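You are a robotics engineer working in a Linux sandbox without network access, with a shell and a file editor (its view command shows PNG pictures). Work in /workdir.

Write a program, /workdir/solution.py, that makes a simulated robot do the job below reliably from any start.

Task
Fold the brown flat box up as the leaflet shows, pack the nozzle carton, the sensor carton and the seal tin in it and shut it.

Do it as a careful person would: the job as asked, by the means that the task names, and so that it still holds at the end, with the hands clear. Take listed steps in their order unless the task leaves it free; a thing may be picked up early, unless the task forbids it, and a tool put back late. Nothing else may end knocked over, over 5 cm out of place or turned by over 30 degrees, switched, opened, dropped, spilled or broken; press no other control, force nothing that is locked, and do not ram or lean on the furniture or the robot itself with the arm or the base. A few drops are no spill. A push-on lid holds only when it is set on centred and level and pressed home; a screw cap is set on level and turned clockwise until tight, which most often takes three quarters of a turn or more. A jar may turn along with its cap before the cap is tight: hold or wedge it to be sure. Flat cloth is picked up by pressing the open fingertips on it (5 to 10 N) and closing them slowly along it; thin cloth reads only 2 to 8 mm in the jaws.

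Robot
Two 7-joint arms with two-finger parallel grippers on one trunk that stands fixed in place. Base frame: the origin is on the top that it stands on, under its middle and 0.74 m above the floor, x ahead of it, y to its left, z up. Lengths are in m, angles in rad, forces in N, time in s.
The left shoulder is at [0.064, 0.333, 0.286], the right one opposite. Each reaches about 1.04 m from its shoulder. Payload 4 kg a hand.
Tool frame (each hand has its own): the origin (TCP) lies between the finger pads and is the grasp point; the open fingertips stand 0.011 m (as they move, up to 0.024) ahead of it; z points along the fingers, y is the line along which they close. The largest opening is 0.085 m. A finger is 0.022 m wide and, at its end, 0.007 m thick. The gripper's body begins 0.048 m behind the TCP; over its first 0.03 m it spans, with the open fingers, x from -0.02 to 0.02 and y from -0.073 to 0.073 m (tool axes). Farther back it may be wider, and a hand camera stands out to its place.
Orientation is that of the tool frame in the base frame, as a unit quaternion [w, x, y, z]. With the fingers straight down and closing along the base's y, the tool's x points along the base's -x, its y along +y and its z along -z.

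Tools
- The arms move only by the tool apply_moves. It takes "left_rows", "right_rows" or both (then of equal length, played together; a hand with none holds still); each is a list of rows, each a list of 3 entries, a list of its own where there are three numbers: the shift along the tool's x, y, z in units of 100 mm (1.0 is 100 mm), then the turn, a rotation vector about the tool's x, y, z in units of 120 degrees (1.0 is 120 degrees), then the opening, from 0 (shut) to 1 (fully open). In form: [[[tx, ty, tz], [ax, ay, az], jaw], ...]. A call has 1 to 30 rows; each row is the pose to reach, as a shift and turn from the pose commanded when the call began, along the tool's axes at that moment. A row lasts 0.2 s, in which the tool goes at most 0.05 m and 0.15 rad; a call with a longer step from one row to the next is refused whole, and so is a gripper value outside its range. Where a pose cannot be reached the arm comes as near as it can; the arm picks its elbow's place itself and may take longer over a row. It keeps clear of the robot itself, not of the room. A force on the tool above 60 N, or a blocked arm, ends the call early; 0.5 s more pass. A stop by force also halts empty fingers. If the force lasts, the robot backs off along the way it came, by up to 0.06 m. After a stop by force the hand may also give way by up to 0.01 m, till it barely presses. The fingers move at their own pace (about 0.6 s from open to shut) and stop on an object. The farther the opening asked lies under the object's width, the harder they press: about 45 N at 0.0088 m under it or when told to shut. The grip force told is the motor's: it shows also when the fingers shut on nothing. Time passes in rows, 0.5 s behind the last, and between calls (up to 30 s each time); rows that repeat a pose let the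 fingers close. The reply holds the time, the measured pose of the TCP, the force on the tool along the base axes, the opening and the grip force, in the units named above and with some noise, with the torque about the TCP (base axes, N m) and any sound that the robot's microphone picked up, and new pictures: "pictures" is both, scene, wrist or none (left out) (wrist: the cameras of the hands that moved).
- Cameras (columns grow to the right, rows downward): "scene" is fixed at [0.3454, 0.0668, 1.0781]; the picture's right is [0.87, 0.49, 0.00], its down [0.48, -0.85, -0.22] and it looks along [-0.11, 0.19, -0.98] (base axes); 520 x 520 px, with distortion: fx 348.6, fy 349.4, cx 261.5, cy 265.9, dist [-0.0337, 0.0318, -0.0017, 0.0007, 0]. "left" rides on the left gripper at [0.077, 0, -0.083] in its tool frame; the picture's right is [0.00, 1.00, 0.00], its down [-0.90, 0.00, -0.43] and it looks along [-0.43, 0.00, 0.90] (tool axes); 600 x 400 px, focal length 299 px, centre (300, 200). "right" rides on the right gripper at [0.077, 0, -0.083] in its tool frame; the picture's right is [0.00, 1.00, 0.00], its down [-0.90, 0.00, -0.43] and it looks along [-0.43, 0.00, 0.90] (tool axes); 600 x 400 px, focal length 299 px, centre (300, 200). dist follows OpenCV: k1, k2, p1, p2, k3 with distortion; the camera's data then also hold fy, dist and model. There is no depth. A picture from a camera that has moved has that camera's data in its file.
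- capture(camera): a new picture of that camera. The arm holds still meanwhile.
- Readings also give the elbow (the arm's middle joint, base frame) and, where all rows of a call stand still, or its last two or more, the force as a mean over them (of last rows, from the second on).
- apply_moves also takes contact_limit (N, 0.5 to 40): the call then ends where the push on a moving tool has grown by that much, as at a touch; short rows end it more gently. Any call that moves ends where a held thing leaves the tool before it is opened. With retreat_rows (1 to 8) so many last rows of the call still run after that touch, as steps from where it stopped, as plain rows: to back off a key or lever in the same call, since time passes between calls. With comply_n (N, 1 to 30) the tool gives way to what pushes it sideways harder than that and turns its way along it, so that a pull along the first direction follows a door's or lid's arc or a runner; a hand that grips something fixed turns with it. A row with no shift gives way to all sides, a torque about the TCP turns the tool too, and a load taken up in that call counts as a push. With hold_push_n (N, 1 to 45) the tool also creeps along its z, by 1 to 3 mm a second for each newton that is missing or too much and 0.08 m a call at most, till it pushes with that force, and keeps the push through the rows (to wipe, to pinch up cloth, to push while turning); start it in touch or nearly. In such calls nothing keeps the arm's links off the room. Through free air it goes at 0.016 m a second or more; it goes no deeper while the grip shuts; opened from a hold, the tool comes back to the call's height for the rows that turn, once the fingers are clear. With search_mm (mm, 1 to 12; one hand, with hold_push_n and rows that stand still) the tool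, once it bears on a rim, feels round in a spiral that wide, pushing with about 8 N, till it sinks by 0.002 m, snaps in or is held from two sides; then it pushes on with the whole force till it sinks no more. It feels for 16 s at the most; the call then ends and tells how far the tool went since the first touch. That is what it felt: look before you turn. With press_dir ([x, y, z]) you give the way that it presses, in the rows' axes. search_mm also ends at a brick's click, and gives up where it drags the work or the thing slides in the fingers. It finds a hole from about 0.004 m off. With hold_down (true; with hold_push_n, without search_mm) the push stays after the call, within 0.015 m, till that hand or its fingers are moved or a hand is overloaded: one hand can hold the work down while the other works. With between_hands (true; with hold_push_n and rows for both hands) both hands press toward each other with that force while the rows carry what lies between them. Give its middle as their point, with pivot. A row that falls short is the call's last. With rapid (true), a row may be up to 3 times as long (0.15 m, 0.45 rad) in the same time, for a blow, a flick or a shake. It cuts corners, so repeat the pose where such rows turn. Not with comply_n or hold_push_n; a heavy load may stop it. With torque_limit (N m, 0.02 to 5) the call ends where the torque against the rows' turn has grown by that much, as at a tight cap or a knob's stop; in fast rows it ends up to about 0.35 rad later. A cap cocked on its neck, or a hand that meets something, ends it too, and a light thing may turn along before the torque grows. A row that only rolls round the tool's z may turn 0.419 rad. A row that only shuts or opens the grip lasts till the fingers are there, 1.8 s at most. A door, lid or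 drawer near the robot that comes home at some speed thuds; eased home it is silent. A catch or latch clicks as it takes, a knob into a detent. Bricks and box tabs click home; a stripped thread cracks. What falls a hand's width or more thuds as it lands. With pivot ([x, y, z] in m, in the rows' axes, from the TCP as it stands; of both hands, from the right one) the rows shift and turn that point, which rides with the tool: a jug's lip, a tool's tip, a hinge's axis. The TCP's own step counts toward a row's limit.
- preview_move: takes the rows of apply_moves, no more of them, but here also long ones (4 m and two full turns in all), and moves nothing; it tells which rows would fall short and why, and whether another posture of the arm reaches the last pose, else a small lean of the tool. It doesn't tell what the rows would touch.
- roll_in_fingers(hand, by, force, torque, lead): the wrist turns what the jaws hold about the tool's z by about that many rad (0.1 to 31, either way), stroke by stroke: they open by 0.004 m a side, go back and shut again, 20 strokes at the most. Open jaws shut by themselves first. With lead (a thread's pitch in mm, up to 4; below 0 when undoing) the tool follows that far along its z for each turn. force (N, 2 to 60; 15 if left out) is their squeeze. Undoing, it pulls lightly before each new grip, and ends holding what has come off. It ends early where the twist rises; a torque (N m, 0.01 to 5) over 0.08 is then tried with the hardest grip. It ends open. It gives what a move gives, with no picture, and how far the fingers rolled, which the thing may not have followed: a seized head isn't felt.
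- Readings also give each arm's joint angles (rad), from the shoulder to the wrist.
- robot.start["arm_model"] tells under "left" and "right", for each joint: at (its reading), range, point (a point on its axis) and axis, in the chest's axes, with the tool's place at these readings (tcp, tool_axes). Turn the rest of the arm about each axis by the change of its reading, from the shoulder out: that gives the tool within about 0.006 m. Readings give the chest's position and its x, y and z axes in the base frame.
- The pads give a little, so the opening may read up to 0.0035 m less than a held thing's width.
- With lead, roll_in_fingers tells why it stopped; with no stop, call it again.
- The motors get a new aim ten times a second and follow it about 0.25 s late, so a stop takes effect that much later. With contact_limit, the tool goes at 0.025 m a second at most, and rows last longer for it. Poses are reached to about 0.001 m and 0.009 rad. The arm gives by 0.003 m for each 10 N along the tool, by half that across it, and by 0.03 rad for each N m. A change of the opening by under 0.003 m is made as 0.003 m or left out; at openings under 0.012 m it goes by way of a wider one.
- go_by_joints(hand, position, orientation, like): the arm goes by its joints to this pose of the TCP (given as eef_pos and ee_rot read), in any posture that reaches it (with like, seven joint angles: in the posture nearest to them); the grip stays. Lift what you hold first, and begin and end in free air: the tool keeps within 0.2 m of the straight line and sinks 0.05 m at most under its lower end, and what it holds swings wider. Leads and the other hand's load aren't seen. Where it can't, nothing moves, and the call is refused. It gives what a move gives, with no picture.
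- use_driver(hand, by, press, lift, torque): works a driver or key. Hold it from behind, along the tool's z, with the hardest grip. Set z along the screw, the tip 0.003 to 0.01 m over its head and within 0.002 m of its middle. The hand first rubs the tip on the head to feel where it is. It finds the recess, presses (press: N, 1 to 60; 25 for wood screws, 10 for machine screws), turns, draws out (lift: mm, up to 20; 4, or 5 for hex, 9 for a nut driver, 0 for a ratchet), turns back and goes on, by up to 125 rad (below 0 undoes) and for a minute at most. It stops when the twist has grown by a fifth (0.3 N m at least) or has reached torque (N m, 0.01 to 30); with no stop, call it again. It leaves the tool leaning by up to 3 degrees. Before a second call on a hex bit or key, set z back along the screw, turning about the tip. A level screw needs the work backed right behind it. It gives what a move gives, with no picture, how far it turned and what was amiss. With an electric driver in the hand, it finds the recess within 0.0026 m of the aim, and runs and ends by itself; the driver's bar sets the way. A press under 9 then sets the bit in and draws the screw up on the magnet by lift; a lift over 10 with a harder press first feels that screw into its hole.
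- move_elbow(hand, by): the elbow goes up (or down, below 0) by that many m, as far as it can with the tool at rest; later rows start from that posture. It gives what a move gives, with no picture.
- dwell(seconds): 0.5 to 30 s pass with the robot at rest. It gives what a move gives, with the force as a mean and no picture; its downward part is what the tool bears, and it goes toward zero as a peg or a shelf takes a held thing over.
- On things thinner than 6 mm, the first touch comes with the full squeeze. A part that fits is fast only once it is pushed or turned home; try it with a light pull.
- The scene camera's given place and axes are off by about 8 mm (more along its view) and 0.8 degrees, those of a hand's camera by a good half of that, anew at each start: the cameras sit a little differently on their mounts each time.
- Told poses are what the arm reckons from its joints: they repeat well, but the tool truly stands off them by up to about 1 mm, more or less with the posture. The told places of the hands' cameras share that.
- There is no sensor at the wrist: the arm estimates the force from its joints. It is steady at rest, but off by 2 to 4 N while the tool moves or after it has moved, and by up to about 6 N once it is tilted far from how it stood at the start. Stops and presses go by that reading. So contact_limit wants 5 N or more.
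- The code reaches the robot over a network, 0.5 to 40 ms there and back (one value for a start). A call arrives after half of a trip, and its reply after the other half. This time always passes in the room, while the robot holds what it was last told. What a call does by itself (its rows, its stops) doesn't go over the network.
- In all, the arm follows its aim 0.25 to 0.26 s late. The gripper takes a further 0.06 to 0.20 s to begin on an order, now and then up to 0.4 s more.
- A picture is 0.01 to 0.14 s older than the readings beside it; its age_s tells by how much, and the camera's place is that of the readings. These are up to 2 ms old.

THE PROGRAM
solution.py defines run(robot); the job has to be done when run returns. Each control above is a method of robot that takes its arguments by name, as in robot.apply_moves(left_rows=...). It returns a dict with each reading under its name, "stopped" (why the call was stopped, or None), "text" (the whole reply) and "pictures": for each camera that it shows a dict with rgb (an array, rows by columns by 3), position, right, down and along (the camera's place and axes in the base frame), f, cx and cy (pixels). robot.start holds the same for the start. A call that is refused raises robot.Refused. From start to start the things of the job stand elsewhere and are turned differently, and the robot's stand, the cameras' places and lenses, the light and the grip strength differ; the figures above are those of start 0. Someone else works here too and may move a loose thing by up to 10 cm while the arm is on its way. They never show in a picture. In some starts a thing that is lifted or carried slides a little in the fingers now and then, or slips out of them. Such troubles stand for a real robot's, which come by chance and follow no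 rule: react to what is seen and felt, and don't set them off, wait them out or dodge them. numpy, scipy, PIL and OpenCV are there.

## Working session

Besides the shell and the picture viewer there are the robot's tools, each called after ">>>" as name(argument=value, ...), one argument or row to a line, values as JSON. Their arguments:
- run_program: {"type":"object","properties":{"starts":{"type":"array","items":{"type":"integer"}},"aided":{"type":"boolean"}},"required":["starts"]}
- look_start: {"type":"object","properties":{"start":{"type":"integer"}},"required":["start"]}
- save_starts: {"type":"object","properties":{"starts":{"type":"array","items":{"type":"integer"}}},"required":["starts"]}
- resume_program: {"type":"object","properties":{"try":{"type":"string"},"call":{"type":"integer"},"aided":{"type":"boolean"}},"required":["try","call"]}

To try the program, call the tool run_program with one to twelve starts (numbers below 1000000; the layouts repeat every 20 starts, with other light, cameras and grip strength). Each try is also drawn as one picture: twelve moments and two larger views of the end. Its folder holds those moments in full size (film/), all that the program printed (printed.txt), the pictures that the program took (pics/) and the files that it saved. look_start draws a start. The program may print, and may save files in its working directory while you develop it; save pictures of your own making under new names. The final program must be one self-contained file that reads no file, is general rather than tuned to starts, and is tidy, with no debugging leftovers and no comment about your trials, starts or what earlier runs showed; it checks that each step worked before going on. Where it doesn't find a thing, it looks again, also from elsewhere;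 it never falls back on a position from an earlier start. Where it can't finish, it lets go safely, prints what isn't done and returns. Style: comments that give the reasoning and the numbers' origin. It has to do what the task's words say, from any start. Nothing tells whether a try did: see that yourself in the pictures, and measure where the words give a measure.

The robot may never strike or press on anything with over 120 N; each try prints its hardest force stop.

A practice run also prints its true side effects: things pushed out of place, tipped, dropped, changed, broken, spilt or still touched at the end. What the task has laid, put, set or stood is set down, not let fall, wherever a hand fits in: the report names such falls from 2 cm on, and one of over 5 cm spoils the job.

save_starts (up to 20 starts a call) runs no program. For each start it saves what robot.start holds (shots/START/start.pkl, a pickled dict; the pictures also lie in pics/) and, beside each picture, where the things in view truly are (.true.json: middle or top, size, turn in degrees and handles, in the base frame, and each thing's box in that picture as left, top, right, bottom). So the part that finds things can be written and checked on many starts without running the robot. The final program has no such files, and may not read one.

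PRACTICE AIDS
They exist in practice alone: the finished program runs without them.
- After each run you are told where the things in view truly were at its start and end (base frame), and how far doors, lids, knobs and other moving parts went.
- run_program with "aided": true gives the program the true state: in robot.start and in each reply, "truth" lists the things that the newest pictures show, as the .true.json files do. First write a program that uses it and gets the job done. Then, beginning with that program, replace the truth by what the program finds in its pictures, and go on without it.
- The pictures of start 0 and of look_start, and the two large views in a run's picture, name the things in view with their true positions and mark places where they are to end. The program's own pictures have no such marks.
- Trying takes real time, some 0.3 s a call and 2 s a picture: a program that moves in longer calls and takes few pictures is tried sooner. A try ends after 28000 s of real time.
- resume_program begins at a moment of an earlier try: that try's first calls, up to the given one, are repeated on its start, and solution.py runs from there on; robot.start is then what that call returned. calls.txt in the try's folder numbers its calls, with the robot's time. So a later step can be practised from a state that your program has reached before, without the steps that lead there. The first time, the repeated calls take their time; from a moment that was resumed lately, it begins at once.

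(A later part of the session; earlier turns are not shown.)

>>> run_program(
  starts=[0,3,5,7,10,11,12,13,16],
  aided=true,
)

```text
start 0: the program ran to its end; ended at 54 s after 33 calls; force stops 0; side effects: none; picture: runs/053_start0/film.png
truly, at the start (base frame, m): brown flat box middle [0.106, 0.165, 0.002], turned 18.0 degrees; nozzle carton middle [0.138, -0.198, 0.01], turned -15.0 degrees; brown flat box inside top [0.105, 0.166, 0.003], turned 18.0 degrees; sensor carton middle [0.255, 0.532, 0.01], turned -88.0 degrees; seal tin middle [0.135, -0.084, 0.01], turned -75.0 degrees; brown flat box right front ear middle [0.245, 0.097, 0.002], turned to -0.0 degrees (shut 90.0, open 0.0); brown flat box inner wall middle [0.156, 0.011, 0.002], turned to 0.0 degrees (shut 90.0, open 0.0); brown flat box wall top middle [0.147, 0.037, 0.002], turned to -0.0 degrees (shut 90.0, open 0.0); brown flat box front wall middle [0.139, 0.064, 0.002], turned to -0.0 degrees (shut 90.0, open 0.0); brown flat box right side middle [0.211, 0.199, 0.002], turned to 0.0 degrees (shut 90.0, open 0.0); brown flat box right back ear middle [0.179, 0.3, 0.002], turned to 0.0 degrees (shut 90.0, open 0.0); brown flat box right lid wing middle [0.136, 0.396, 0.002], turned to 0.0 degrees (shut 90.0, open 0.0); brown flat box left front ear middle [0.034, 0.028, 0.002], turned to -0.0 degrees (shut 90.0, open 0.0)
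truly, at the end (base frame, m): brown flat box middle [0.106, 0.165, 0.002], turned 18.0 degrees; nozzle carton middle [0.138, -0.198, 0.01], turned -15.0 degrees; brown flat box inside top [0.105, 0.166, 0.003], turned 18.0 degrees; sensor carton middle [0.255, 0.532, 0.01], turned -88.0 degrees; seal tin middle [0.135, -0.084, 0.01], turned -75.0 degrees; brown flat box right back ear middle [0.179, 0.3, 0.002], turned to 0.0 degrees (shut 90.0, open 0.0); brown flat box right lid wing middle [0.136, 0.396, 0.002], turned to 0.0 degrees (shut 90.0, open 0.0); brown flat box right side middle [0.211, 0.199, 0.002], turned to 0.0 degrees (shut 90.0, open 0.0)
truly, parts that move: brown flat box right front ear turns from 90 (shut) to 0 (open) degrees: -0 at the start, -0 to -0 on the way, -0 at the end; brown flat box inner wall turns from 90 (shut) to 0 (open) degrees: 0 at the start, 0 to 0 on the way, 0 at the end; brown flat box wall top turns from 90 (shut) to 0 (open) degrees: -0 at the start, -0 to -0 on the way, -0 at the end; brown flat box front wall turns from 90 (shut) to 0 (open) degrees: -0 at the start, -0 to -0 on the way, -0 at the end; brown flat box right side turns from 90 (shut) to 0 (open) degrees: 0 at the start, 0 to 0 on the way, 0 at the end; brown flat box right back ear turns from 90 (shut) to 0 (open) degrees: 0 at the start, 0 to 0 on the way, 0 at the end; brown flat box right lid wing turns from 90 (shut) to 0 (open) degrees: 0 at the start, 0 to 0 on the way, 0 at the end; brown flat box left front ear turns from 90 (shut) to 0 (open) degrees: -0 at the start, -0 to -0 on the way, -0 at the end
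[ 49]    !! #29 right hand out of reach, approached as far as the arm can: row 19 (row 19: the arm would meet the other arm; short by 0.029 m and 0.017 rad)
[ 49] FAIL right 0 the right hand did not reach its pose
[ 51]    !! #30 right hand out of reach, approached as far as the arm can: row 3 (row 3: the arm would meet the other arm; short by 0.007 m and 0.087 rad)
[ 51] FAIL right 1 the right hand did not reach its pose
[ 53]    !! #31 right hand out of reach, approached as far as the arm can: row 2 (row 2: the arm would meet the other arm; short by 0.004 m and 0.122 rad)
[ 53] FAIL right 2 the right hand did not reach its pose
[ 58] done 53.7

start 3: the program ran to its end; ended at 49 s after 36 calls; force stops 0; side effects: none; picture: runs/053_start3/film.png
truly, at the start (base frame, m): brown flat box middle [0.183, -0.046, 0.002], turned 158.0 degrees; nozzle carton middle [0.003, 0.117, 0.01], turned -75.0 degrees; brown flat box inside top [0.182, -0.048, 0.003], turned 158.0 degrees; sensor carton middle [0.129, -0.553, 0.01], turned -160.0 degrees; seal tin middle [0.143, 0.219, 0.01], turned 8.0 degrees; leaflet middle [0.498, -0.177, 0.133], turned -91.0 degrees; brown flat box left front ear middle [0.326, 0.011, 0.002], turned to -0.0 degrees (shut 90.0, open 0.0); brown flat box left side middle [0.285, -0.088, 0.002], turned to 0.0 degrees (shut 90.0, open 0.0); brown flat box left lid wing middle [0.196, -0.279, 0.002], turned to 0.0 degrees (shut 90.0, open 0.0)
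truly, at the end (base frame, m): brown flat box middle [0.183, -0.046, 0.002], turned 158.0 degrees; nozzle carton middle [0.003, 0.117, 0.01], turned -75.0 degrees; brown flat box inside top [0.182, -0.048, 0.003], turned 158.0 degrees; sensor carton middle [0.129, -0.553, 0.01], turned -160.0 degrees; seal tin middle [0.143, 0.219, 0.01], turned 8.0 degrees; leaflet middle [0.498, -0.177, 0.133], turned -91.0 degrees; brown flat box left lid wing middle [0.196, -0.279, 0.002], turned to 0.0 degrees (shut 90.0, open 0.0); brown flat box left back ear middle [0.245, -0.186, 0.002], turned to 0.0 degrees (shut 90.0, open 0.0); brown flat box left side middle [0.285, -0.088, 0.002], turned to 0.0 degrees (shut 90.0, open 0.0); brown flat box inner wall middle [0.244, 0.103, 0.002], turned to 0.0 degrees (shut 90.0, open 0.0)
truly, parts that move: brown flat box left front ear turns from 90 (shut) to 0 (open) degrees: -0 at the start, -0 to -0 on the way, -0 at the end; brown flat box left side turns from 90 (shut) to 0 (open) degrees: 0 at the start, 0 to 0 on the way, 0 at the end; brown flat box left lid wing turns from 90 (shut) to 0 (open) degrees: 0 at the start, 0 to 0 on the way, 0 at the end; brown flat box left back ear turns from 90 (shut) to 0 (open) degrees: 0 at the start, 0 to 0 on the way, 0 at the end; brown flat box inner wall turns from 90 (shut) to 0 (open) degrees: 0 at the start, 0 to 0 on the way, 0 at the end; brown flat box back wall turns from 90 (shut) to 0 (open) degrees: -0 at the start, -0 to -0 on the way, -0 at the end; brown flat box right back ear turns from 90 (shut) to 0 (open) degrees: 0 at the start, 0 to 0 on the way, 0 at the end; brown flat box right side turns from 90 (shut) to 0 (open) degrees: 0 at the start, 0 to 0 on the way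, 0 at the end
[ 59] done 48.7

start 5: the program ran to its end; ended at 56 s after 33 calls; force stops 0; side effects: none; picture: runs/053_start5/film.png
truly, at the start (base frame, m): brown flat box middle [0.085, 0.169, 0.002], turned -171.0 degrees; nozzle carton middle [0.32, 0.326, 0.01], turned 71.0 degrees; brown flat box inside top [0.086, 0.167, 0.003], turned -171.0 degrees; sensor carton middle [0.181, -0.236, 0.01], turned 10.0 degrees; leaflet middle [0.432, 0.002, 0.133], turned -108.0 degrees; brown flat box left lid wing middle [0.217, -0.024, 0.002], turned to 0.0 degrees (shut 90.0, open 0.0); brown flat box left back ear middle [0.211, 0.081, 0.002], turned to 0.0 degrees (shut 90.0, open 0.0); brown flat box left side middle [0.195, 0.186, 0.002], turned to 0.0 degrees (shut 90.0, open 0.0); brown flat box lid middle [0.117, -0.036, 0.002], turned to 0.0 degrees (shut 90.0, open 0.0); brown flat box back wall middle [0.101, 0.064, 0.002], turned to -0.0 degrees (shut 90.0, open 0.0); brown flat box lid flap middle [0.131, -0.131, 0.002], turned to 0.0 degrees (shut 90.0, open 0.0); brown flat box left front ear middle [0.179, 0.292, 0.002], turned to -0.0 degrees (shut 90.0, open 0.0)
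truly, at the end (base frame, m): brown flat box middle [0.085, 0.169, 0.002], turned -171.0 degrees; brown flat box inside top [0.086, 0.167, 0.003], turned -171.0 degrees; sensor carton middle [0.181, -0.236, 0.01], turned 10.0 degrees; seal tin middle [0.166, 0.499, 0.01], turned -145.0 degrees; brown flat box left front ear middle [0.179, 0.292, 0.002], turned to -0.0 degrees (shut 90.0, open 0.0); brown flat box left side middle [0.195, 0.186, 0.002], turned to 0.0 degrees (shut 90.0, open 0.0)
truly, parts that move: brown flat box left lid wing turns from 90 (shut) to 0 (open) degrees: 0 at the start, 0 to 0 on the way, 0 at the end; brown flat box left back ear turns from 90 (shut) to 0 (open) degrees: 0 at the start, 0 to 0 on the way, 0 at the end; brown flat box left side turns from 90 (shut) to 0 (open) degrees: 0 at the start, 0 to 0 on the way, 0 at the end; brown flat box lid turns from 90 (shut) to 0 (open) degrees: 0 at the start, 0 to 0 on the way, 0 at the end; brown flat box back wall turns from 90 (shut) to 0 (open) degrees: -0 at the start, -0 to -0 on the way, -0 at the end; brown flat box lid flap turns from 90 (shut) to 0 (open) degrees: 0 at the start, 0 to 0 on the way, 0 at the end; brown flat box left front ear turns from 90 (shut) to 0 (open) degrees: -0 at the start, -0 to -0 on the way, -0 at the end; brown flat box right back ear turns from 90 (shut) to 0 (open) degrees: 0 at the start, 0 to 0 on the way, 0 at the end
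[ 52]    !! #29 right hand out of reach, approached as far as the arm can: row 10 (row 10: the arm would meet the other arm; short by 0.015 m and 0.07 rad)
[ 52] FAIL right 0 the right hand did not reach its pose
[ 55]    !! #30 right hand out of reach, approached as far as the arm can: row 8 (row 8: the arm would meet the other arm; short by 0.006 m and 0.105 rad)
[ 55] FAIL right 1 the right hand did not reach its pose
[ 57]    !! #31 right hand out of reach, approached as far as the arm can: row 1 (row 1: the arm would meet the other arm; short by 0.004 m and 0.122 rad)
[ 57] FAIL right 2 the right hand did not reach its pose
[ 62] done 56.2

start 7: the program ran to its end; ended at 58 s after 36 calls; force stops 0; side effects: none; picture: runs/053_start7/film.png
truly, at the start (base frame, m): brown flat box middle [0.079, -0.152, 0.002], turned 177.0 degrees; nozzle carton middle [0.252, 0.242, 0.01], turned -10.0 degrees; brown flat box inside top [0.079, -0.154, 0.003], turned 177.0 degrees; sensor carton middle [0.144, -0.624, 0.01], turned 179.0 degrees; seal tin middle [-0.003, 0.165, 0.01], turned 97.0 degrees; leaflet middle [0.415, -0.103, 0.133], turned -72.0 degrees; brown flat box left front ear middle [0.196, -0.051, 0.002], turned to -0.0 degrees (shut 90.0, open 0.0); brown flat box left side middle [0.19, -0.158, 0.002], turned to 0.0 degrees (shut 90.0, open 0.0); brown flat box left lid wing middle [0.169, -0.368, 0.002], turned to 0.0 degrees (shut 90.0, open 0.0); brown flat box wall top middle [0.086, -0.018, 0.002], turned to -0.0 degrees (shut 90.0, open 0.0); brown flat box inner wall middle [0.088, 0.009, 0.002], turned to 0.0 degrees (shut 90.0, open 0.0); brown flat box front wall middle [0.085, -0.046, 0.002], turned to -0.0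 degrees (shut 90.0, open 0.0); brown flat box left back ear middle [0.185, -0.264, 0.002], turned to 0.0 degrees (shut 90.0, open 0.0)
truly, at the end (base frame, m): brown flat box middle [0.079, -0.152, 0.002], turned 177.0 degrees; nozzle carton middle [0.252, 0.242, 0.01], turned -10.0 degrees; brown flat box inside top [0.079, -0.154, 0.003], turned 177.0 degrees; sensor carton middle [0.144, -0.624, 0.01], turned 179.0 degrees; seal tin middle [-0.003, 0.165, 0.01], turned 97.0 degrees; leaflet middle [0.415, -0.103, 0.133], turned -72.0 degrees; brown flat box left lid wing middle [0.169, -0.368, 0.002], turned to 0.0 degrees (shut 90.0, open 0.0); brown flat box left back ear middle [0.185, -0.264, 0.002], turned to 0.0 degrees (shut 90.0, open 0.0); brown flat box left side middle [0.19, -0.158, 0.002], turned to 0.0 degrees (shut 90.0, open 0.0); brown flat box lid middle [0.068, -0.359, 0.002], turned to 0.0 degrees (shut 90.0, open 0.0)
truly, parts that move: brown flat box left front ear turns from 90 (shut) to 0 (open) degrees: -0 at the start, -0 to -0 on the way, -0 at the end; brown flat box left side turns from 90 (shut) to 0 (open) degrees: 0 at the start, 0 to 0 on the way, 0 at the end; brown flat box left lid wing turns from 90 (shut) to 0 (open) degrees: 0 at the start, 0 to 0 on the way, 0 at the end; brown flat box wall top turns from 90 (shut) to 0 (open) degrees: -0 at the start, -0 to -0 on the way, -0 at the end; brown flat box inner wall turns from 90 (shut) to 0 (open) degrees: 0 at the start, 0 to 0 on the way, 0 at the end; brown flat box front wall turns from 90 (shut) to 0 (open) degrees: -0 at the start, -0 to -0 on the way, -0 at the end; brown flat box left back ear turns from 90 (shut) to 0 (open) degrees: 0 at the start, 0 to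 0 on the way, 0 at the end; brown flat box lid turns from 90 (shut) to 0 (open) degrees: 0 at the start, 0 to 0 on the way, 0 at the end
[ 66] done 58.2

start 10: the program ran to its end; ended at 55 s after 35 calls; force stops 0; side effects: none; picture: runs/053_start10/film.png
truly, at the start (base frame, m): brown flat box middle [0.235, -0.313, 0.002], turned -15.0 degrees; nozzle carton middle [0.298, -0.59, 0.01], turned -105.0 degrees; brown flat box inside top [0.235, -0.311, 0.003], turned -15.0 degrees; sensor carton middle [0.218, 0.075, 0.01], turned -68.0 degrees; seal tin middle [0.142, -0.544, 0.01], turned 161.0 degrees; brown flat box lid flap middle [0.315, -0.02, 0.002], turned to 0.0 degrees (shut 90.0, open 0.0); brown flat box right lid wing middle [0.388, -0.136, 0.002], turned to 0.0 degrees (shut 90.0, open 0.0); brown flat box lid middle [0.29, -0.113, 0.002], turned to 0.0 degrees (shut 90.0, open 0.0); brown flat box right front ear middle [0.314, -0.446, 0.002], turned to -0.0 degrees (shut 90.0, open 0.0); brown flat box left lid wing middle [0.193, -0.083, 0.002], turned to 0.0 degrees (shut 90.0, open 0.0); brown flat box right back ear middle [0.37, -0.24, 0.002], turned to 0.0 degrees (shut 90.0, open 0.0); brown flat box back wall middle [0.263, -0.21, 0.002], turned to -0.0 degrees (shut 90.0, open 0.0); brown flat box right side middle [0.342, -0.342, 0.002], turned to 0.0 degrees (shut 90.0, open 0.0); brown flat box wall top middle [0.199, -0.442, 0.002], turned to -0.0 degrees (shut 90.0, open 0.0); brown flat box front wall middle [0.207, -0.415, 0.002], turned to -0.0 degrees (shut 90.0, open 0.0); brown flat box inner wall middle [0.192, -0.468, 0.002], turned to 0.0 degrees (shut 90.0, open 0.0)
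truly, at the end (base frame, m): brown flat box middle [0.235, -0.313, 0.002], turned -15.0 degrees; nozzle carton middle [0.298, -0.59, 0.01], turned -105.0 degrees; brown flat box inside top [0.235, -0.311, 0.003], turned -15.0 degrees; sensor carton middle [0.218, 0.075, 0.01], turned -68.0 degrees; seal tin middle [0.142, -0.544, 0.01], turned 161.0 degrees; brown flat box right side middle [0.342, -0.342, 0.002], turned to 0.0 degrees (shut 90.0, open 0.0); brown flat box right front ear middle [0.314, -0.446, 0.002], turned to -0.0 degrees (shut 90.0, open 0.0); brown flat box right back ear middle [0.37, -0.24, 0.002], turned to 0.0 degrees (shut 90.0, open 0.0); brown flat box front wall middle [0.207, -0.415, 0.002], turned to -0.0 degrees (shut 90.0, open 0.0); brown flat box wall top middle [0.199, -0.442, 0.002], turned to -0.0 degrees (shut 90.0, open 0.0); brown flat box inner wall middle [0.192, -0.468, 0.002], turned to 0.0 degrees (shut 90.0, open 0.0); brown flat box back wall middle [0.263, -0.21, 0.002], turned to -0.0 degrees (shut 90.0, open 0.0); brown flat box right lid wing middle [0.388, -0.136, 0.002], turned to 0.0 degrees (shut 90.0, open 0.0); brown flat box left side middle [0.128, -0.283, 0.002], turned to 0.0 degrees (shut 90.0, open 0.0); brown flat box left front ear middle [0.099, -0.387, 0.002], turned to -0.0 degrees (shut 90.0, open 0.0); brown flat box lid middle [0.29, -0.113, 0.002], turned to 0.0 degrees (shut 90.0, open 0.0)
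truly, parts that move: brown flat box lid flap turns from 90 (shut) to 0 (open) degrees: 0 at the start, 0 to 0 on the way, 0 at the end; brown flat box right lid wing turns from 90 (shut) to 0 (open) degrees: 0 at the start, 0 to 0 on the way, 0 at the end; brown flat box lid turns from 90 (shut) to 0 (open) degrees: 0 at the start, 0 to 0 on the way, 0 at the end; brown flat box right front ear turns from 90 (shut) to 0 (open) degrees: -0 at the start, -0 to -0 on the way, -0 at the end; brown flat box left lid wing turns from 90 (shut) to 0 (open) degrees: 0 at the start, 0 to 0 on the way, 0 at the end; brown flat box right back ear turns from 90 (shut) to 0 (open) degrees: 0 at the start, 0 to 0 on the way, 0 at the end; brown flat box back wall turns from 90 (shut) to 0 (open) degrees: -0 at the start, -0 to -0 on the way, -0 at the end; brown flat box right side turns from 90 (shut) to 0 (open) degrees: 0 at the start, 0 to 0 on the way, 0 at the end
[ 28]    !! #15 left hand out of reach, approached as far as the arm can: row 17 (row 17: the arm would meet the other arm; short by 0.017 m and 0.035 rad)
[ 28] FAIL left 0 the left hand did not reach its pose
[ 32]    !! #16 left hand out of reach, approached as far as the arm can: row 13 (row 13: the arm would meet the other arm; short by 0.003 m and 0.14 rad)
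[ 32] FAIL left 1 the left hand did not reach its pose
[ 67] done 55.1

start 11: the program ran to its end; ended at 51 s after 33 calls; force stops 0; side effects: none; picture: runs/053_start11/film.png
truly, at the start (base frame, m): brown flat box middle [0.035, 0.154, 0.002], turned -5.0 degrees; nozzle carton middle [0.051, -0.226, 0.01], turned -27.0 degrees; brown flat box inside top [0.035, 0.155, 0.003], turned -5.0 degrees; sensor carton middle [-0.014, 0.645, 0.01], turned -22.0 degrees; seal tin middle [0.103, -0.123, 0.01], turned 84.0 degrees; brown flat box right front ear middle [0.137, 0.037, 0.002], turned to -0.0 degrees (shut 90.0, open 0.0); brown flat box right side middle [0.146, 0.144, 0.002], turned to 0.0 degrees (shut 90.0, open 0.0); brown flat box right lid wing middle [0.154, 0.355, 0.002], turned to 0.0 degrees (shut 90.0, open 0.0)
truly, at the end (base frame, m): brown flat box middle [0.035, 0.154, 0.002], turned -5.0 degrees; nozzle carton middle [0.051, -0.226, 0.01], turned -27.0 degrees; brown flat box inside top [0.035, 0.155, 0.003], turned -5.0 degrees; sensor carton middle [-0.014, 0.645, 0.01], turned -22.0 degrees; seal tin middle [0.103, -0.123, 0.01], turned 84.0 degrees; brown flat box right lid wing middle [0.154, 0.355, 0.002], turned to 0.0 degrees (shut 90.0, open 0.0); brown flat box right back ear middle [0.155, 0.249, 0.002], turned to 0.0 degrees (shut 90.0, open 0.0)
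truly, parts that move: brown flat box right front ear turns from 90 (shut) to 0 (open) degrees: -0 at the start, -0 to -0 on the way, -0 at the end; brown flat box right side turns from 90 (shut) to 0 (open) degrees: 0 at the start, 0 to 0 on the way, 0 at the end; brown flat box right lid wing turns from 90 (shut) to 0 (open) degrees: 0 at the start, 0 to 0 on the way, 0 at the end; brown flat box right back ear turns from 90 (shut) to 0 (open) degrees: 0 at the start, 0 to 0 on the way, 0 at the end; brown flat box front wall turns from 90 (shut) to 0 (open) degrees: -0 at the start, -0 to -0 on the way, -0 at the end; brown flat box back wall turns from 90 (shut) to 0 (open) degrees: -0 at the start, -0 to -0 on the way, -0 at the end; brown flat box wall top turns from 90 (shut) to 0 (open) degrees: -0 at the start, -0 to -0 on the way, -0 at the end; brown flat box inner wall turns from 90 (shut) to 0 (open) degrees: 0 at the start, 0 to 0 on the way, 0 at the end
[ 49]    !! #29 right hand out of reach, approached as far as the arm can: row 20 (row 20: the arm would meet the other arm; short by 0.046 m and 0.017 rad)
[ 49] FAIL right 0 the right hand did not reach its pose
[ 51]    !! #30 right hand out of reach, approached as far as the arm can: row 6 (row 6: the arm would meet the other arm; short by 0.014 m and 0.157 rad)
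[ 51] FAIL right 1 the right hand did not reach its pose
[ 53]    !! #31 right hand out of reach, approached as far as the arm can: row 2 (row 2: the arm would meet the other arm; short by 0.003 m and 0.0 rad)
[ 53] FAIL right 2 the right hand did not reach its pose
[ 57] done 50.8

start 12: the program ran to its end; ended at 60 s after 37 calls; force stops 0; side effects: none; picture: runs/053_start12/film.png
truly, at the start (base frame, m): brown flat box middle [0.072, -0.149, 0.002], turned 174.0 degrees; brown flat box inside top [0.072, -0.151, 0.003], turned 174.0 degrees; sensor carton middle [0.234, -0.487, 0.01], turned -53.0 degrees; leaflet middle [0.406, -0.242, 0.133], turned -92.0 degrees; brown flat box left front ear middle [0.193, -0.053, 0.002], turned to -0.0 degrees (shut 90.0, open 0.0); brown flat box left side middle [0.182, -0.16, 0.002], turned to 0.0 degrees (shut 90.0, open 0.0); brown flat box inner wall middle [0.087, 0.012, 0.002], turned to 0.0 degrees (shut 90.0, open 0.0); brown flat box wall top middle [0.085, -0.016, 0.002], turned to -0.0 degrees (shut 90.0, open 0.0); brown flat box front wall middle [0.082, -0.043, 0.002], turned to -0.0 degrees (shut 90.0, open 0.0); brown flat box left back ear middle [0.172, -0.265, 0.002], turned to 0.0 degrees (shut 90.0, open 0.0); brown flat box left lid wing middle [0.152, -0.368, 0.002], turned to 0.0 degrees (shut 90.0, open 0.0)
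truly, at the end (base frame, m): brown flat box middle [0.072, -0.149, 0.002], turned 174.0 degrees; nozzle carton middle [0.005, 0.18, 0.01], turned -168.0 degrees; brown flat box inside top [0.072, -0.151, 0.003], turned 174.0 degrees; sensor carton middle [0.234, -0.487, 0.01], turned -53.0 degrees; seal tin middle [0.108, 0.132, 0.01], turned 10.0 degrees; leaflet middle [0.406, -0.242, 0.133], turned -92.0 degrees; brown flat box left lid wing middle [0.152, -0.368, 0.002], turned to 0.0 degrees (shut 90.0, open 0.0); brown flat box left back ear middle [0.172, -0.265, 0.002], turned to 0.0 degrees (shut 90.0, open 0.0); brown flat box left side middle [0.182, -0.16, 0.002], turned to 0.0 degrees (shut 90.0, open 0.0)
truly, parts that move: brown flat box left front ear turns from 90 (shut) to 0 (open) degrees: -0 at the start, -0 to -0 on the way, -0 at the end; brown flat box left side turns from 90 (shut) to 0 (open) degrees: 0 at the start, 0 to 0 on the way, 0 at the end; brown flat box inner wall turns from 90 (shut) to 0 (open) degrees: 0 at the start, 0 to 0 on the way, 0 at the end; brown flat box wall top turns from 90 (shut) to 0 (open) degrees: -0 at the start, -0 to -0 on the way, -0 at the end; brown flat box front wall turns from 90 (shut) to 0 (open) degrees: -0 at the start, -0 to -0 on the way, -0 at the end; brown flat box left back ear turns from 90 (shut) to 0 (open) degrees: 0 at the start, 0 to 0 on the way, 0 at the end; brown flat box left lid wing turns from 90 (shut) to 0 (open) degrees: 0 at the start, 0 to 0 on the way, 0 at the end; brown flat box back wall turns from 90 (shut) to 0 (open) degrees: -0 at the start, -0 to -0 on the way, -0 at the end
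[ 67] done 59.8

start 13: the program ran to its end; ended at 55 s after 34 calls; force stops 0; side effects: none; picture: runs/053_start13/film.png
truly, at the start (base frame, m): brown flat box middle [0.228, 0.067, 0.002], turned 17.0 degrees; nozzle carton middle [0.077, -0.12, 0.01], turned -156.0 degrees; brown flat box inside top [0.227, 0.069, 0.003], turned 17.0 degrees; sensor carton middle [0.315, 0.485, 0.01], turned 135.0 degrees; seal tin middle [0.265, -0.265, 0.01], turned 15.0 degrees; brown flat box right front ear middle [0.365, -0.004, 0.002], turned to -0.0 degrees (shut 90.0, open 0.0); brown flat box inner wall middle [0.274, -0.088, 0.002], turned to 0.0 degrees (shut 90.0, open 0.0); brown flat box wall top middle [0.266, -0.061, 0.002], turned to -0.0 degrees (shut 90.0, open 0.0); brown flat box front wall middle [0.258, -0.035, 0.002], turned to -0.0 degrees (shut 90.0, open 0.0); brown flat box right back ear middle [0.303, 0.2, 0.002], turned to 0.0 degrees (shut 90.0, open 0.0); brown flat box right lid wing middle [0.263, 0.298, 0.002], turned to 0.0 degrees (shut 90.0, open 0.0); brown flat box right side middle [0.334, 0.099, 0.002], turned to 0.0 degrees (shut 90.0, open 0.0); brown flat box left front ear middle [0.152, -0.068, 0.002], turned to -0.0 degrees (shut 90.0, open 0.0); brown flat box lid middle [0.168, 0.265, 0.002], turned to 0.0 degrees (shut 90.0, open 0.0); brown flat box back wall middle [0.197, 0.169, 0.002], turned to -0.0 degrees (shut 90.0, open 0.0); brown flat box left side middle [0.121, 0.035, 0.002], turned to 0.0 degrees (shut 90.0, open 0.0)
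truly, at the end (base frame, m): brown flat box middle [0.228, 0.067, 0.002], turned 17.0 degrees; nozzle carton middle [0.077, -0.12, 0.01], turned -156.0 degrees; brown flat box inside top [0.227, 0.069, 0.003], turned 17.0 degrees; seal tin middle [0.265, -0.265, 0.01], turned 15.0 degrees; brown flat box right lid wing middle [0.263, 0.298, 0.002], turned to 0.0 degrees (shut 90.0, open 0.0); brown flat box right back ear middle [0.303, 0.2, 0.002], turned to 0.0 degrees (shut 90.0, open 0.0); brown flat box lid flap middle [0.14, 0.358, 0.002], turned to 0.0 degrees (shut 90.0, open 0.0); brown flat box lid middle [0.168, 0.265, 0.002], turned to 0.0 degrees (shut 90.0, open 0.0); brown flat box back wall middle [0.197, 0.169, 0.002], turned to -0.0 degrees (shut 90.0, open 0.0); brown flat box right side middle [0.334, 0.099, 0.002], turned to 0.0 degrees (shut 90.0, open 0.0)
truly, parts that move: brown flat box right front ear turns from 90 (shut) to 0 (open) degrees: -0 at the start, -0 to -0 on the way, -0 at the end; brown flat box inner wall turns from 90 (shut) to 0 (open) degrees: 0 at the start, 0 to 0 on the way, 0 at the end; brown flat box wall top turns from 90 (shut) to 0 (open) degrees: -0 at the start, -0 to -0 on the way, -0 at the end; brown flat box front wall turns from 90 (shut) to 0 (open) degrees: -0 at the start, -0 to -0 on the way, -0 at the end; brown flat box right back ear turns from 90 (shut) to 0 (open) degrees: 0 at the start, 0 to 0 on the way, 0 at the end; brown flat box right lid wing turns from 90 (shut) to 0 (open) degrees: 0 at the start, 0 to 0 on the way, 0 at the end; brown flat box right side turns from 90 (shut) to 0 (open) degrees: 0 at the start, 0 to 0 on the way, 0 at the end; brown flat box left front ear turns from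 90 (shut) to 0 (open) degrees: -0 at the start, -0 to -0 on the way, -0 at the end
[ 54]    !! #30 right hand out of reach, approached as far as the arm can: row 13 (row 13: the arm would meet the other arm; short by 0.035 m and 0.017 rad)
[ 54] FAIL right 0 the right hand did not reach its pose
[ 57]    !! #31 right hand out of reach, approached as far as the arm can: row 5 (row 5: the arm would meet the other arm; short by 0.003 m and 0.07 rad)
[ 57] FAIL right 1 the right hand did not reach its pose
[ 60]    !! #32 right hand out of reach, approached as far as the arm can: row 7 (row 7: the arm would meet the other arm; short by 0.001 m and 0.052 rad)
[ 60] FAIL right 2 the right hand did not reach its pose
[ 66] done 54.7

start 16: the program ran to its end; ended at 50 s after 37 calls; force stops 0; side effects: none; picture: runs/053_start16/film.png
truly, at the start (base frame, m): brown flat box middle [0.161, -0.041, 0.002], turned -179.0 degrees; nozzle carton middle [0.252, 0.228, 0.01], turned -94.0 degrees; brown flat box inside top [0.161, -0.043, 0.003], turned -179.0 degrees; sensor carton middle [0.209, -0.514, 0.01], turned 145.0 degrees; seal tin middle [0.158, 0.241, 0.01], turned 38.0 degrees; leaflet middle [0.393, -0.276, 0.133], turned -95.0 degrees; brown flat box left front ear middle [0.27, 0.068, 0.002], turned to -0.0 degrees (shut 90.0, open 0.0); brown flat box left side middle [0.272, -0.039, 0.002], turned to 0.0 degrees (shut 90.0, open 0.0); brown flat box left back ear middle [0.274, -0.145, 0.002], turned to 0.0 degrees (shut 90.0, open 0.0); brown flat box front wall middle [0.159, 0.065, 0.002], turned to -0.0 degrees (shut 90.0, open 0.0); brown flat box wall top middle [0.159, 0.093, 0.002], turned to -0.0 degrees (shut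 90.0, open 0.0); brown flat box inner wall middle [0.158, 0.121, 0.002], turned to 0.0 degrees (shut 90.0, open 0.0); brown flat box left lid wing middle [0.266, -0.25, 0.002], turned to 0.0 degrees (shut 90.0, open 0.0); brown flat box back wall middle [0.163, -0.147, 0.002], turned to -0.0 degrees (shut 90.0, open 0.0); brown flat box lid flap middle [0.167, -0.345, 0.002], turned to 0.0 degrees (shut 90.0, open 0.0)
truly, at the end (base frame, m): brown flat box middle [0.161, -0.041, 0.002], turned -179.0 degrees; nozzle carton middle [0.252, 0.228, 0.01], turned -94.0 degrees; brown flat box inside top [0.161, -0.043, 0.003], turned -179.0 degrees; sensor carton middle [0.209, -0.514, 0.01], turned 145.0 degrees; seal tin middle [0.158, 0.241, 0.01], turned 38.0 degrees; leaflet middle [0.393, -0.276, 0.133], turned -95.0 degrees; brown flat box left lid wing middle [0.266, -0.25, 0.002], turned to 0.0 degrees (shut 90.0, open 0.0); brown flat box lid flap middle [0.167, -0.345, 0.002], turned to 0.0 degrees (shut 90.0, open 0.0); brown flat box lid middle [0.165, -0.248, 0.002], turned to 0.0 degrees (shut 90.0, open 0.0); brown flat box left back ear middle [0.274, -0.145, 0.002], turned to 0.0 degrees (shut 90.0, open 0.0)
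truly, parts that move: brown flat box left front ear turns from 90 (shut) to 0 (open) degrees: -0 at the start, -0 to -0 on the way, -0 at the end; brown flat box left side turns from 90 (shut) to 0 (open) degrees: 0 at the start, 0 to 0 on the way, 0 at the end; brown flat box left back ear turns from 90 (shut) to 0 (open) degrees: 0 at the start, 0 to 0 on the way, 0 at the end; brown flat box front wall turns from 90 (shut) to 0 (open) degrees: -0 at the start, -0 to -0 on the way, -0 at the end; brown flat box wall top turns from 90 (shut) to 0 (open) degrees: -0 at the start, -0 to -0 on the way, -0 at the end; brown flat box inner wall turns from 90 (shut) to 0 (open) degrees: 0 at the start, 0 to 0 on the way, 0 at the end; brown flat box left lid wing turns from 90 (shut) to 0 (open) degrees: 0 at the start, 0 to 0 on the way, 0 at the end; brown flat box back wall turns from 90 (shut) to 0 (open) degrees: -0 at the start, -0 to -0 on the way, -0 at the end
[ 64] done 50.1
```

```bash
cd /workdir; ls runs/053_start0
```

```text
calls.txt
film
film.png
pics
printed.txt
shots.pkl
solution.py
```

```bash
cd /workdir; cat > dev/shotsheet.py <<'EOF'
import sys, pickle, cv2, numpy as np
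shots = pickle.load(open(sys.argv[1] + '/shots.pkl', 'rb'))
pat = sys.argv[2].split(',')
ims = []
for s in shots:
    if any(s[0].startswith(p) for p in pat) and s[1] != 'scene':
        im = s[2]['rgb'].copy(); cv2.putText(im, s[0] + ' ' + s[1], (5, 20), 0, 0.6, (255, 255, 0), 2); ims.append(im)
ims = ims[int(sys.argv[3]) if len(sys.argv) > 3 else 0:][:12]
cols = 3 if len(ims) > 4 else 2
while len(ims) % cols: ims.append(np.zeros_like(ims[0]))
cv2.imwrite('/tmp/s.png', np.vstack([np.hstack(ims[i:i + cols]) for i in range(0, len(ims), cols)])[..., ::-1])
EOF
python3 dev/shotsheet.py runs/053_start3 V,C
```

```text
(no output)
```

View /tmp/s.png

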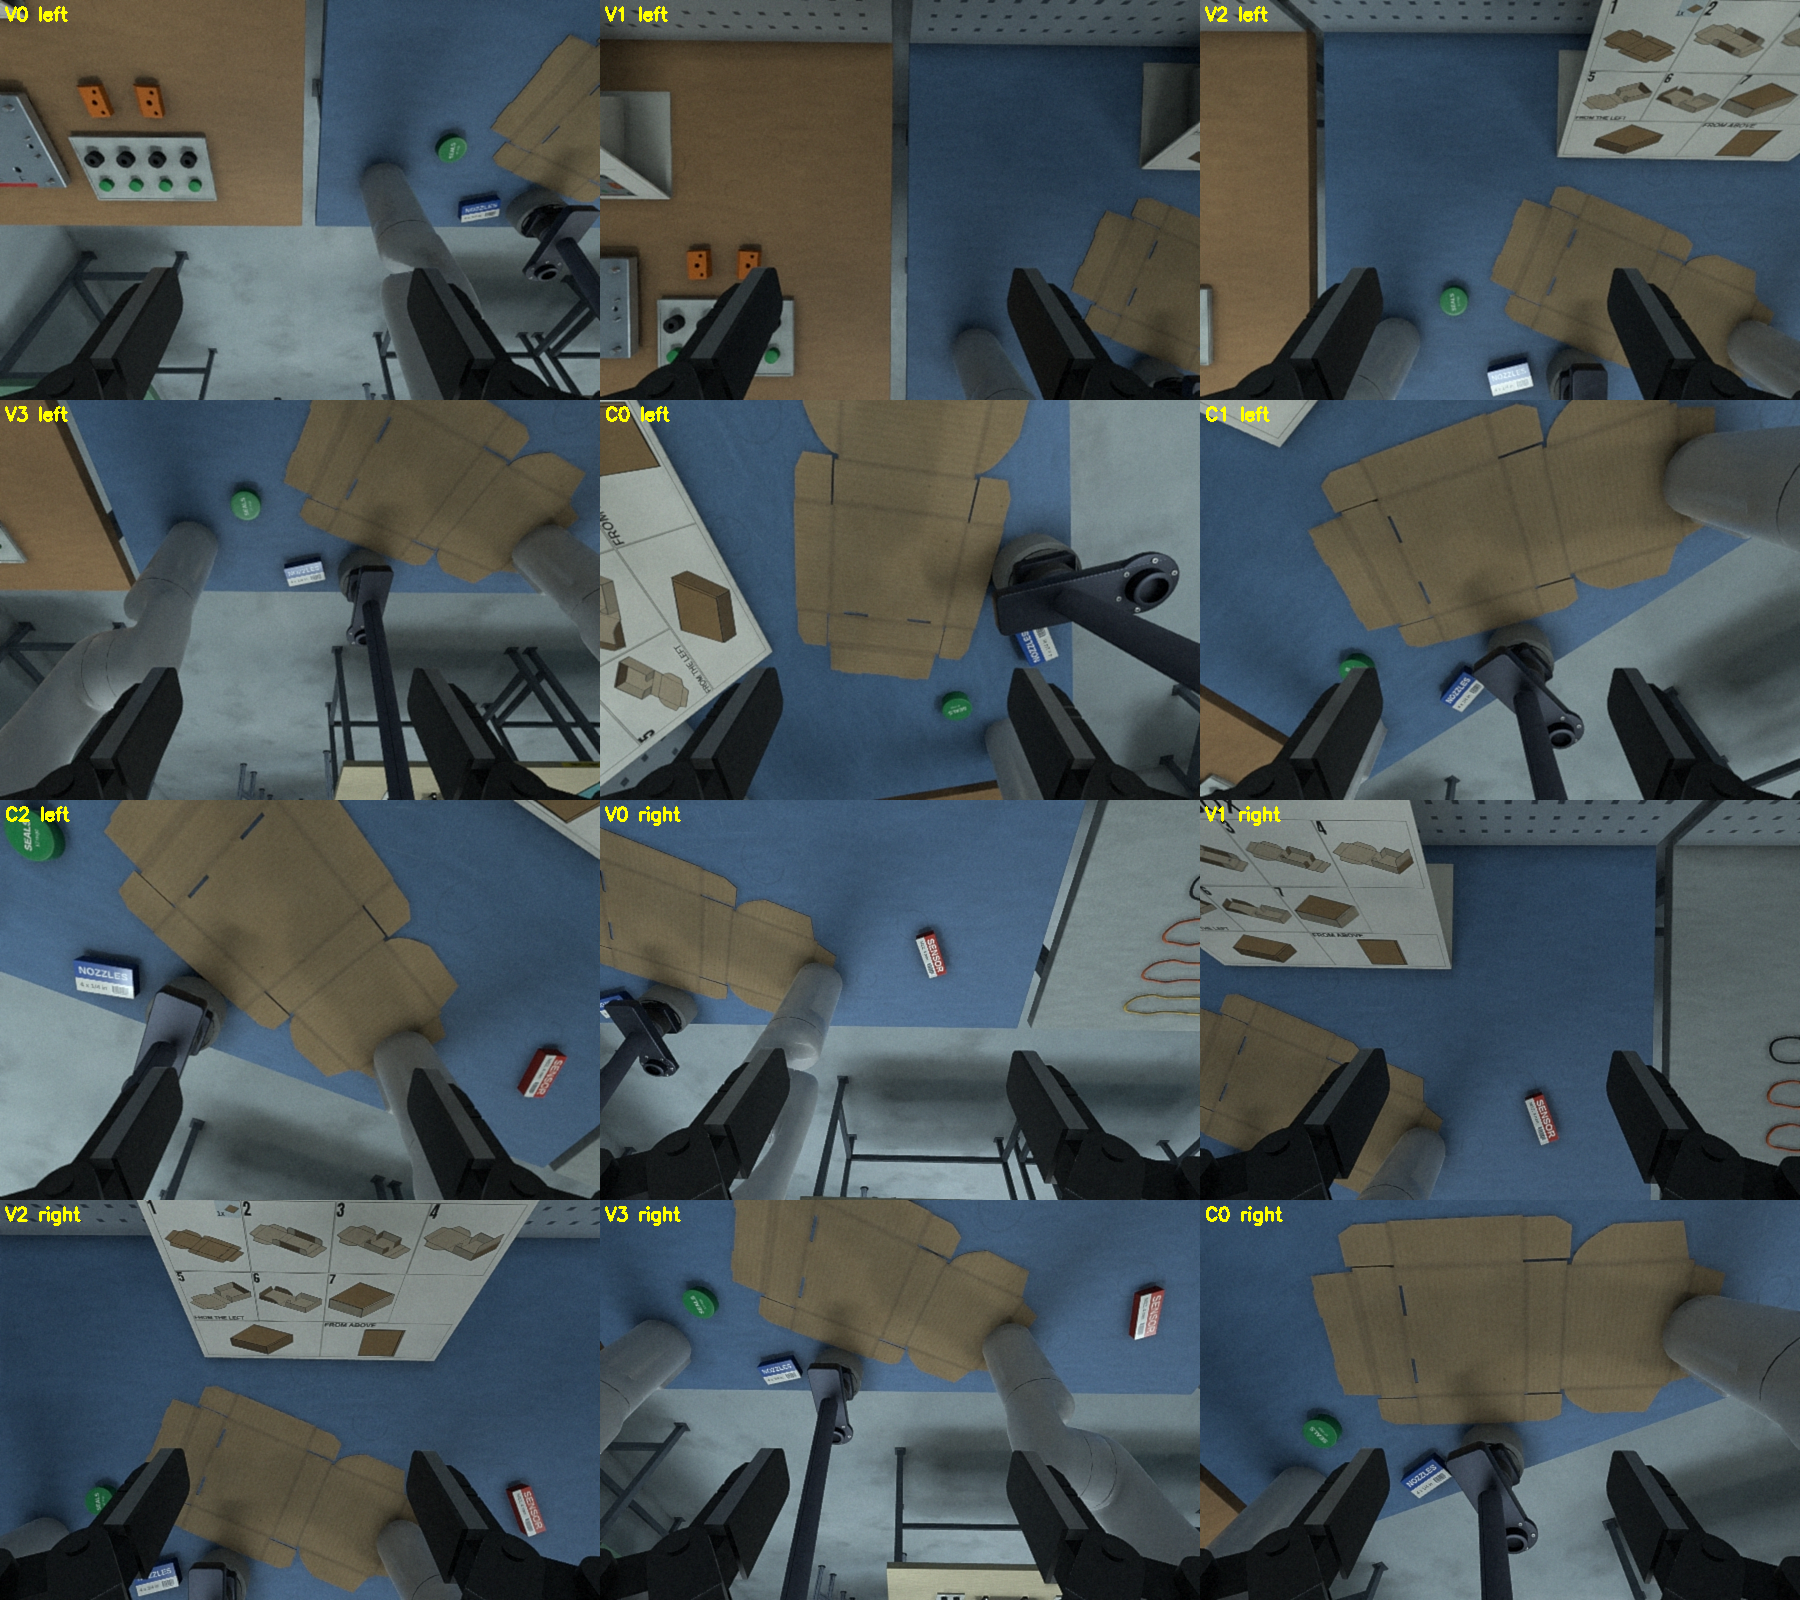

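```bash
cd /workdir; python3 - <<'EOF'
import pickle, cv2, numpy as np
ims=[]
for n in (11,13,10):
    sh=pickle.load(open(f'runs/053_start{n}/shots.pkl','rb'))
    for s in sh:
        if s[0] in ('V3',) or (s[0]=='V2' and s[1]=='left'):
            im=s[2]['rgb'].copy(); cv2.putText(im,f'{n} {s[0]} {s[1]}',(5,20),0,0.6,(255,255,0),2); ims.append(im)
cv2.imwrite('/tmp/s.png', np.vstack([np.hstack(ims[i:i+3]) for i in range(0,9,3)])[...,::-1])
EOF
grep -n "look #" runs/04[0-9]_start2/printed.txt runs/036*/printed.txt | cut -c1-220 | head -30
```

```text
runs/040_start2/printed.txt:31:[470]    look #65 t=456 [ 0.2526 -0.0794 -0.0183] back_ear+=85 back_ear-=86 front=90 front_ear+=90 front_ear-=90 inner=100 side+=90 side-=90 top=79 
runs/041_start2/printed.txt:10:[107]    look #23 t=475 [ 0.2526 -0.0793 -0.0204] back_ear+=85 back_ear-=86 front=89 front_ear+=90 front_ear-=90 inner=85 side+=90 side-=90 top=94 
runs/041_start2/printed.txt:17:[204]    look #38 t=526 [ 0.2524 -0.0786 -0.0177] back_ear+=85 back_ear-=86 front=89 front_ear+=90 front_ear-=90 inner=85 side+=90 side-=90 top=94 wing+=97 
runs/041_start2/printed.txt:23:[281]    look #53 t=574 [ 0.2549 -0.0787 -0.0146] back_ear+=85 back_ear-=86 front=89 front_ear+=90 front_ear-=90 inner=85 side+=90 side-=90 top=94 wing+=97 wing-=93 
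runs/041_start2/printed.txt:29:[364]    look #68 t=616 [ 0.2556 -0.0817 -0.0174] back_ear+=85 back_ear-=86 front=89 front_ear+=90 front_ear-=90 inner=85 side+=90 side-=90 top=94 wing+=97 wing-=93 
runs/049_start2/printed.txt:9:[247]    look #21 t=614 [ 0.2534 -0.0829 -0.0184] back_ear+=85 back_ear-=86 front=89 front_ear+=90 inner=85 side+=90 side-=90 top=94 wing+=97 wing-=93 
runs/036_start2/printed.txt:6:[283]    look #16 t=261 [ 0.2529 -0.0753 -0.0049] back_ear+=-41 back_ear-=-42 front_ear+=86 front_ear-=-42 side+=87 side-=93 
runs/036_start2/printed.txt:11:[344]    look #29 t=299 [ 0.2537 -0.0754 -0.0067] back_ear+=-41 back_ear-=86 front_ear+=86 front_ear-=-42 side+=87 side-=88 
runs/036_start2/printed.txt:16:[398]    look #41 t=336 [ 0.2521 -0.0763  0.0004] back_ear+=85 back_ear-=86 front_ear+=86 front_ear-=-42 side+=86 side-=88 
runs/036_start2/printed.txt:21:[457]    look #54 t=374 [ 0.2535 -0.0762  0.0036] back_ear+=85 back_ear-=86 front_ear+=86 front_ear-=84 side+=86 side-=86 
runs/036_start2/printed.txt:26:[504]    look #67 t=406 [ 0.2523 -0.0776 -0.0166] back_ear+=85 back_ear-=86 front=24 front_ear+=86 front_ear-=84 side+=86 side-=86 
runs/036_start2/printed.txt:63:[628]    look #124 t=455 [ 0.2524 -0.0822 -0.0208] back_ear+=85 back_ear-=86 front=51 front_ear+=88 front_ear-=88 inner=32 side+=90 side-=90 top=56 
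```

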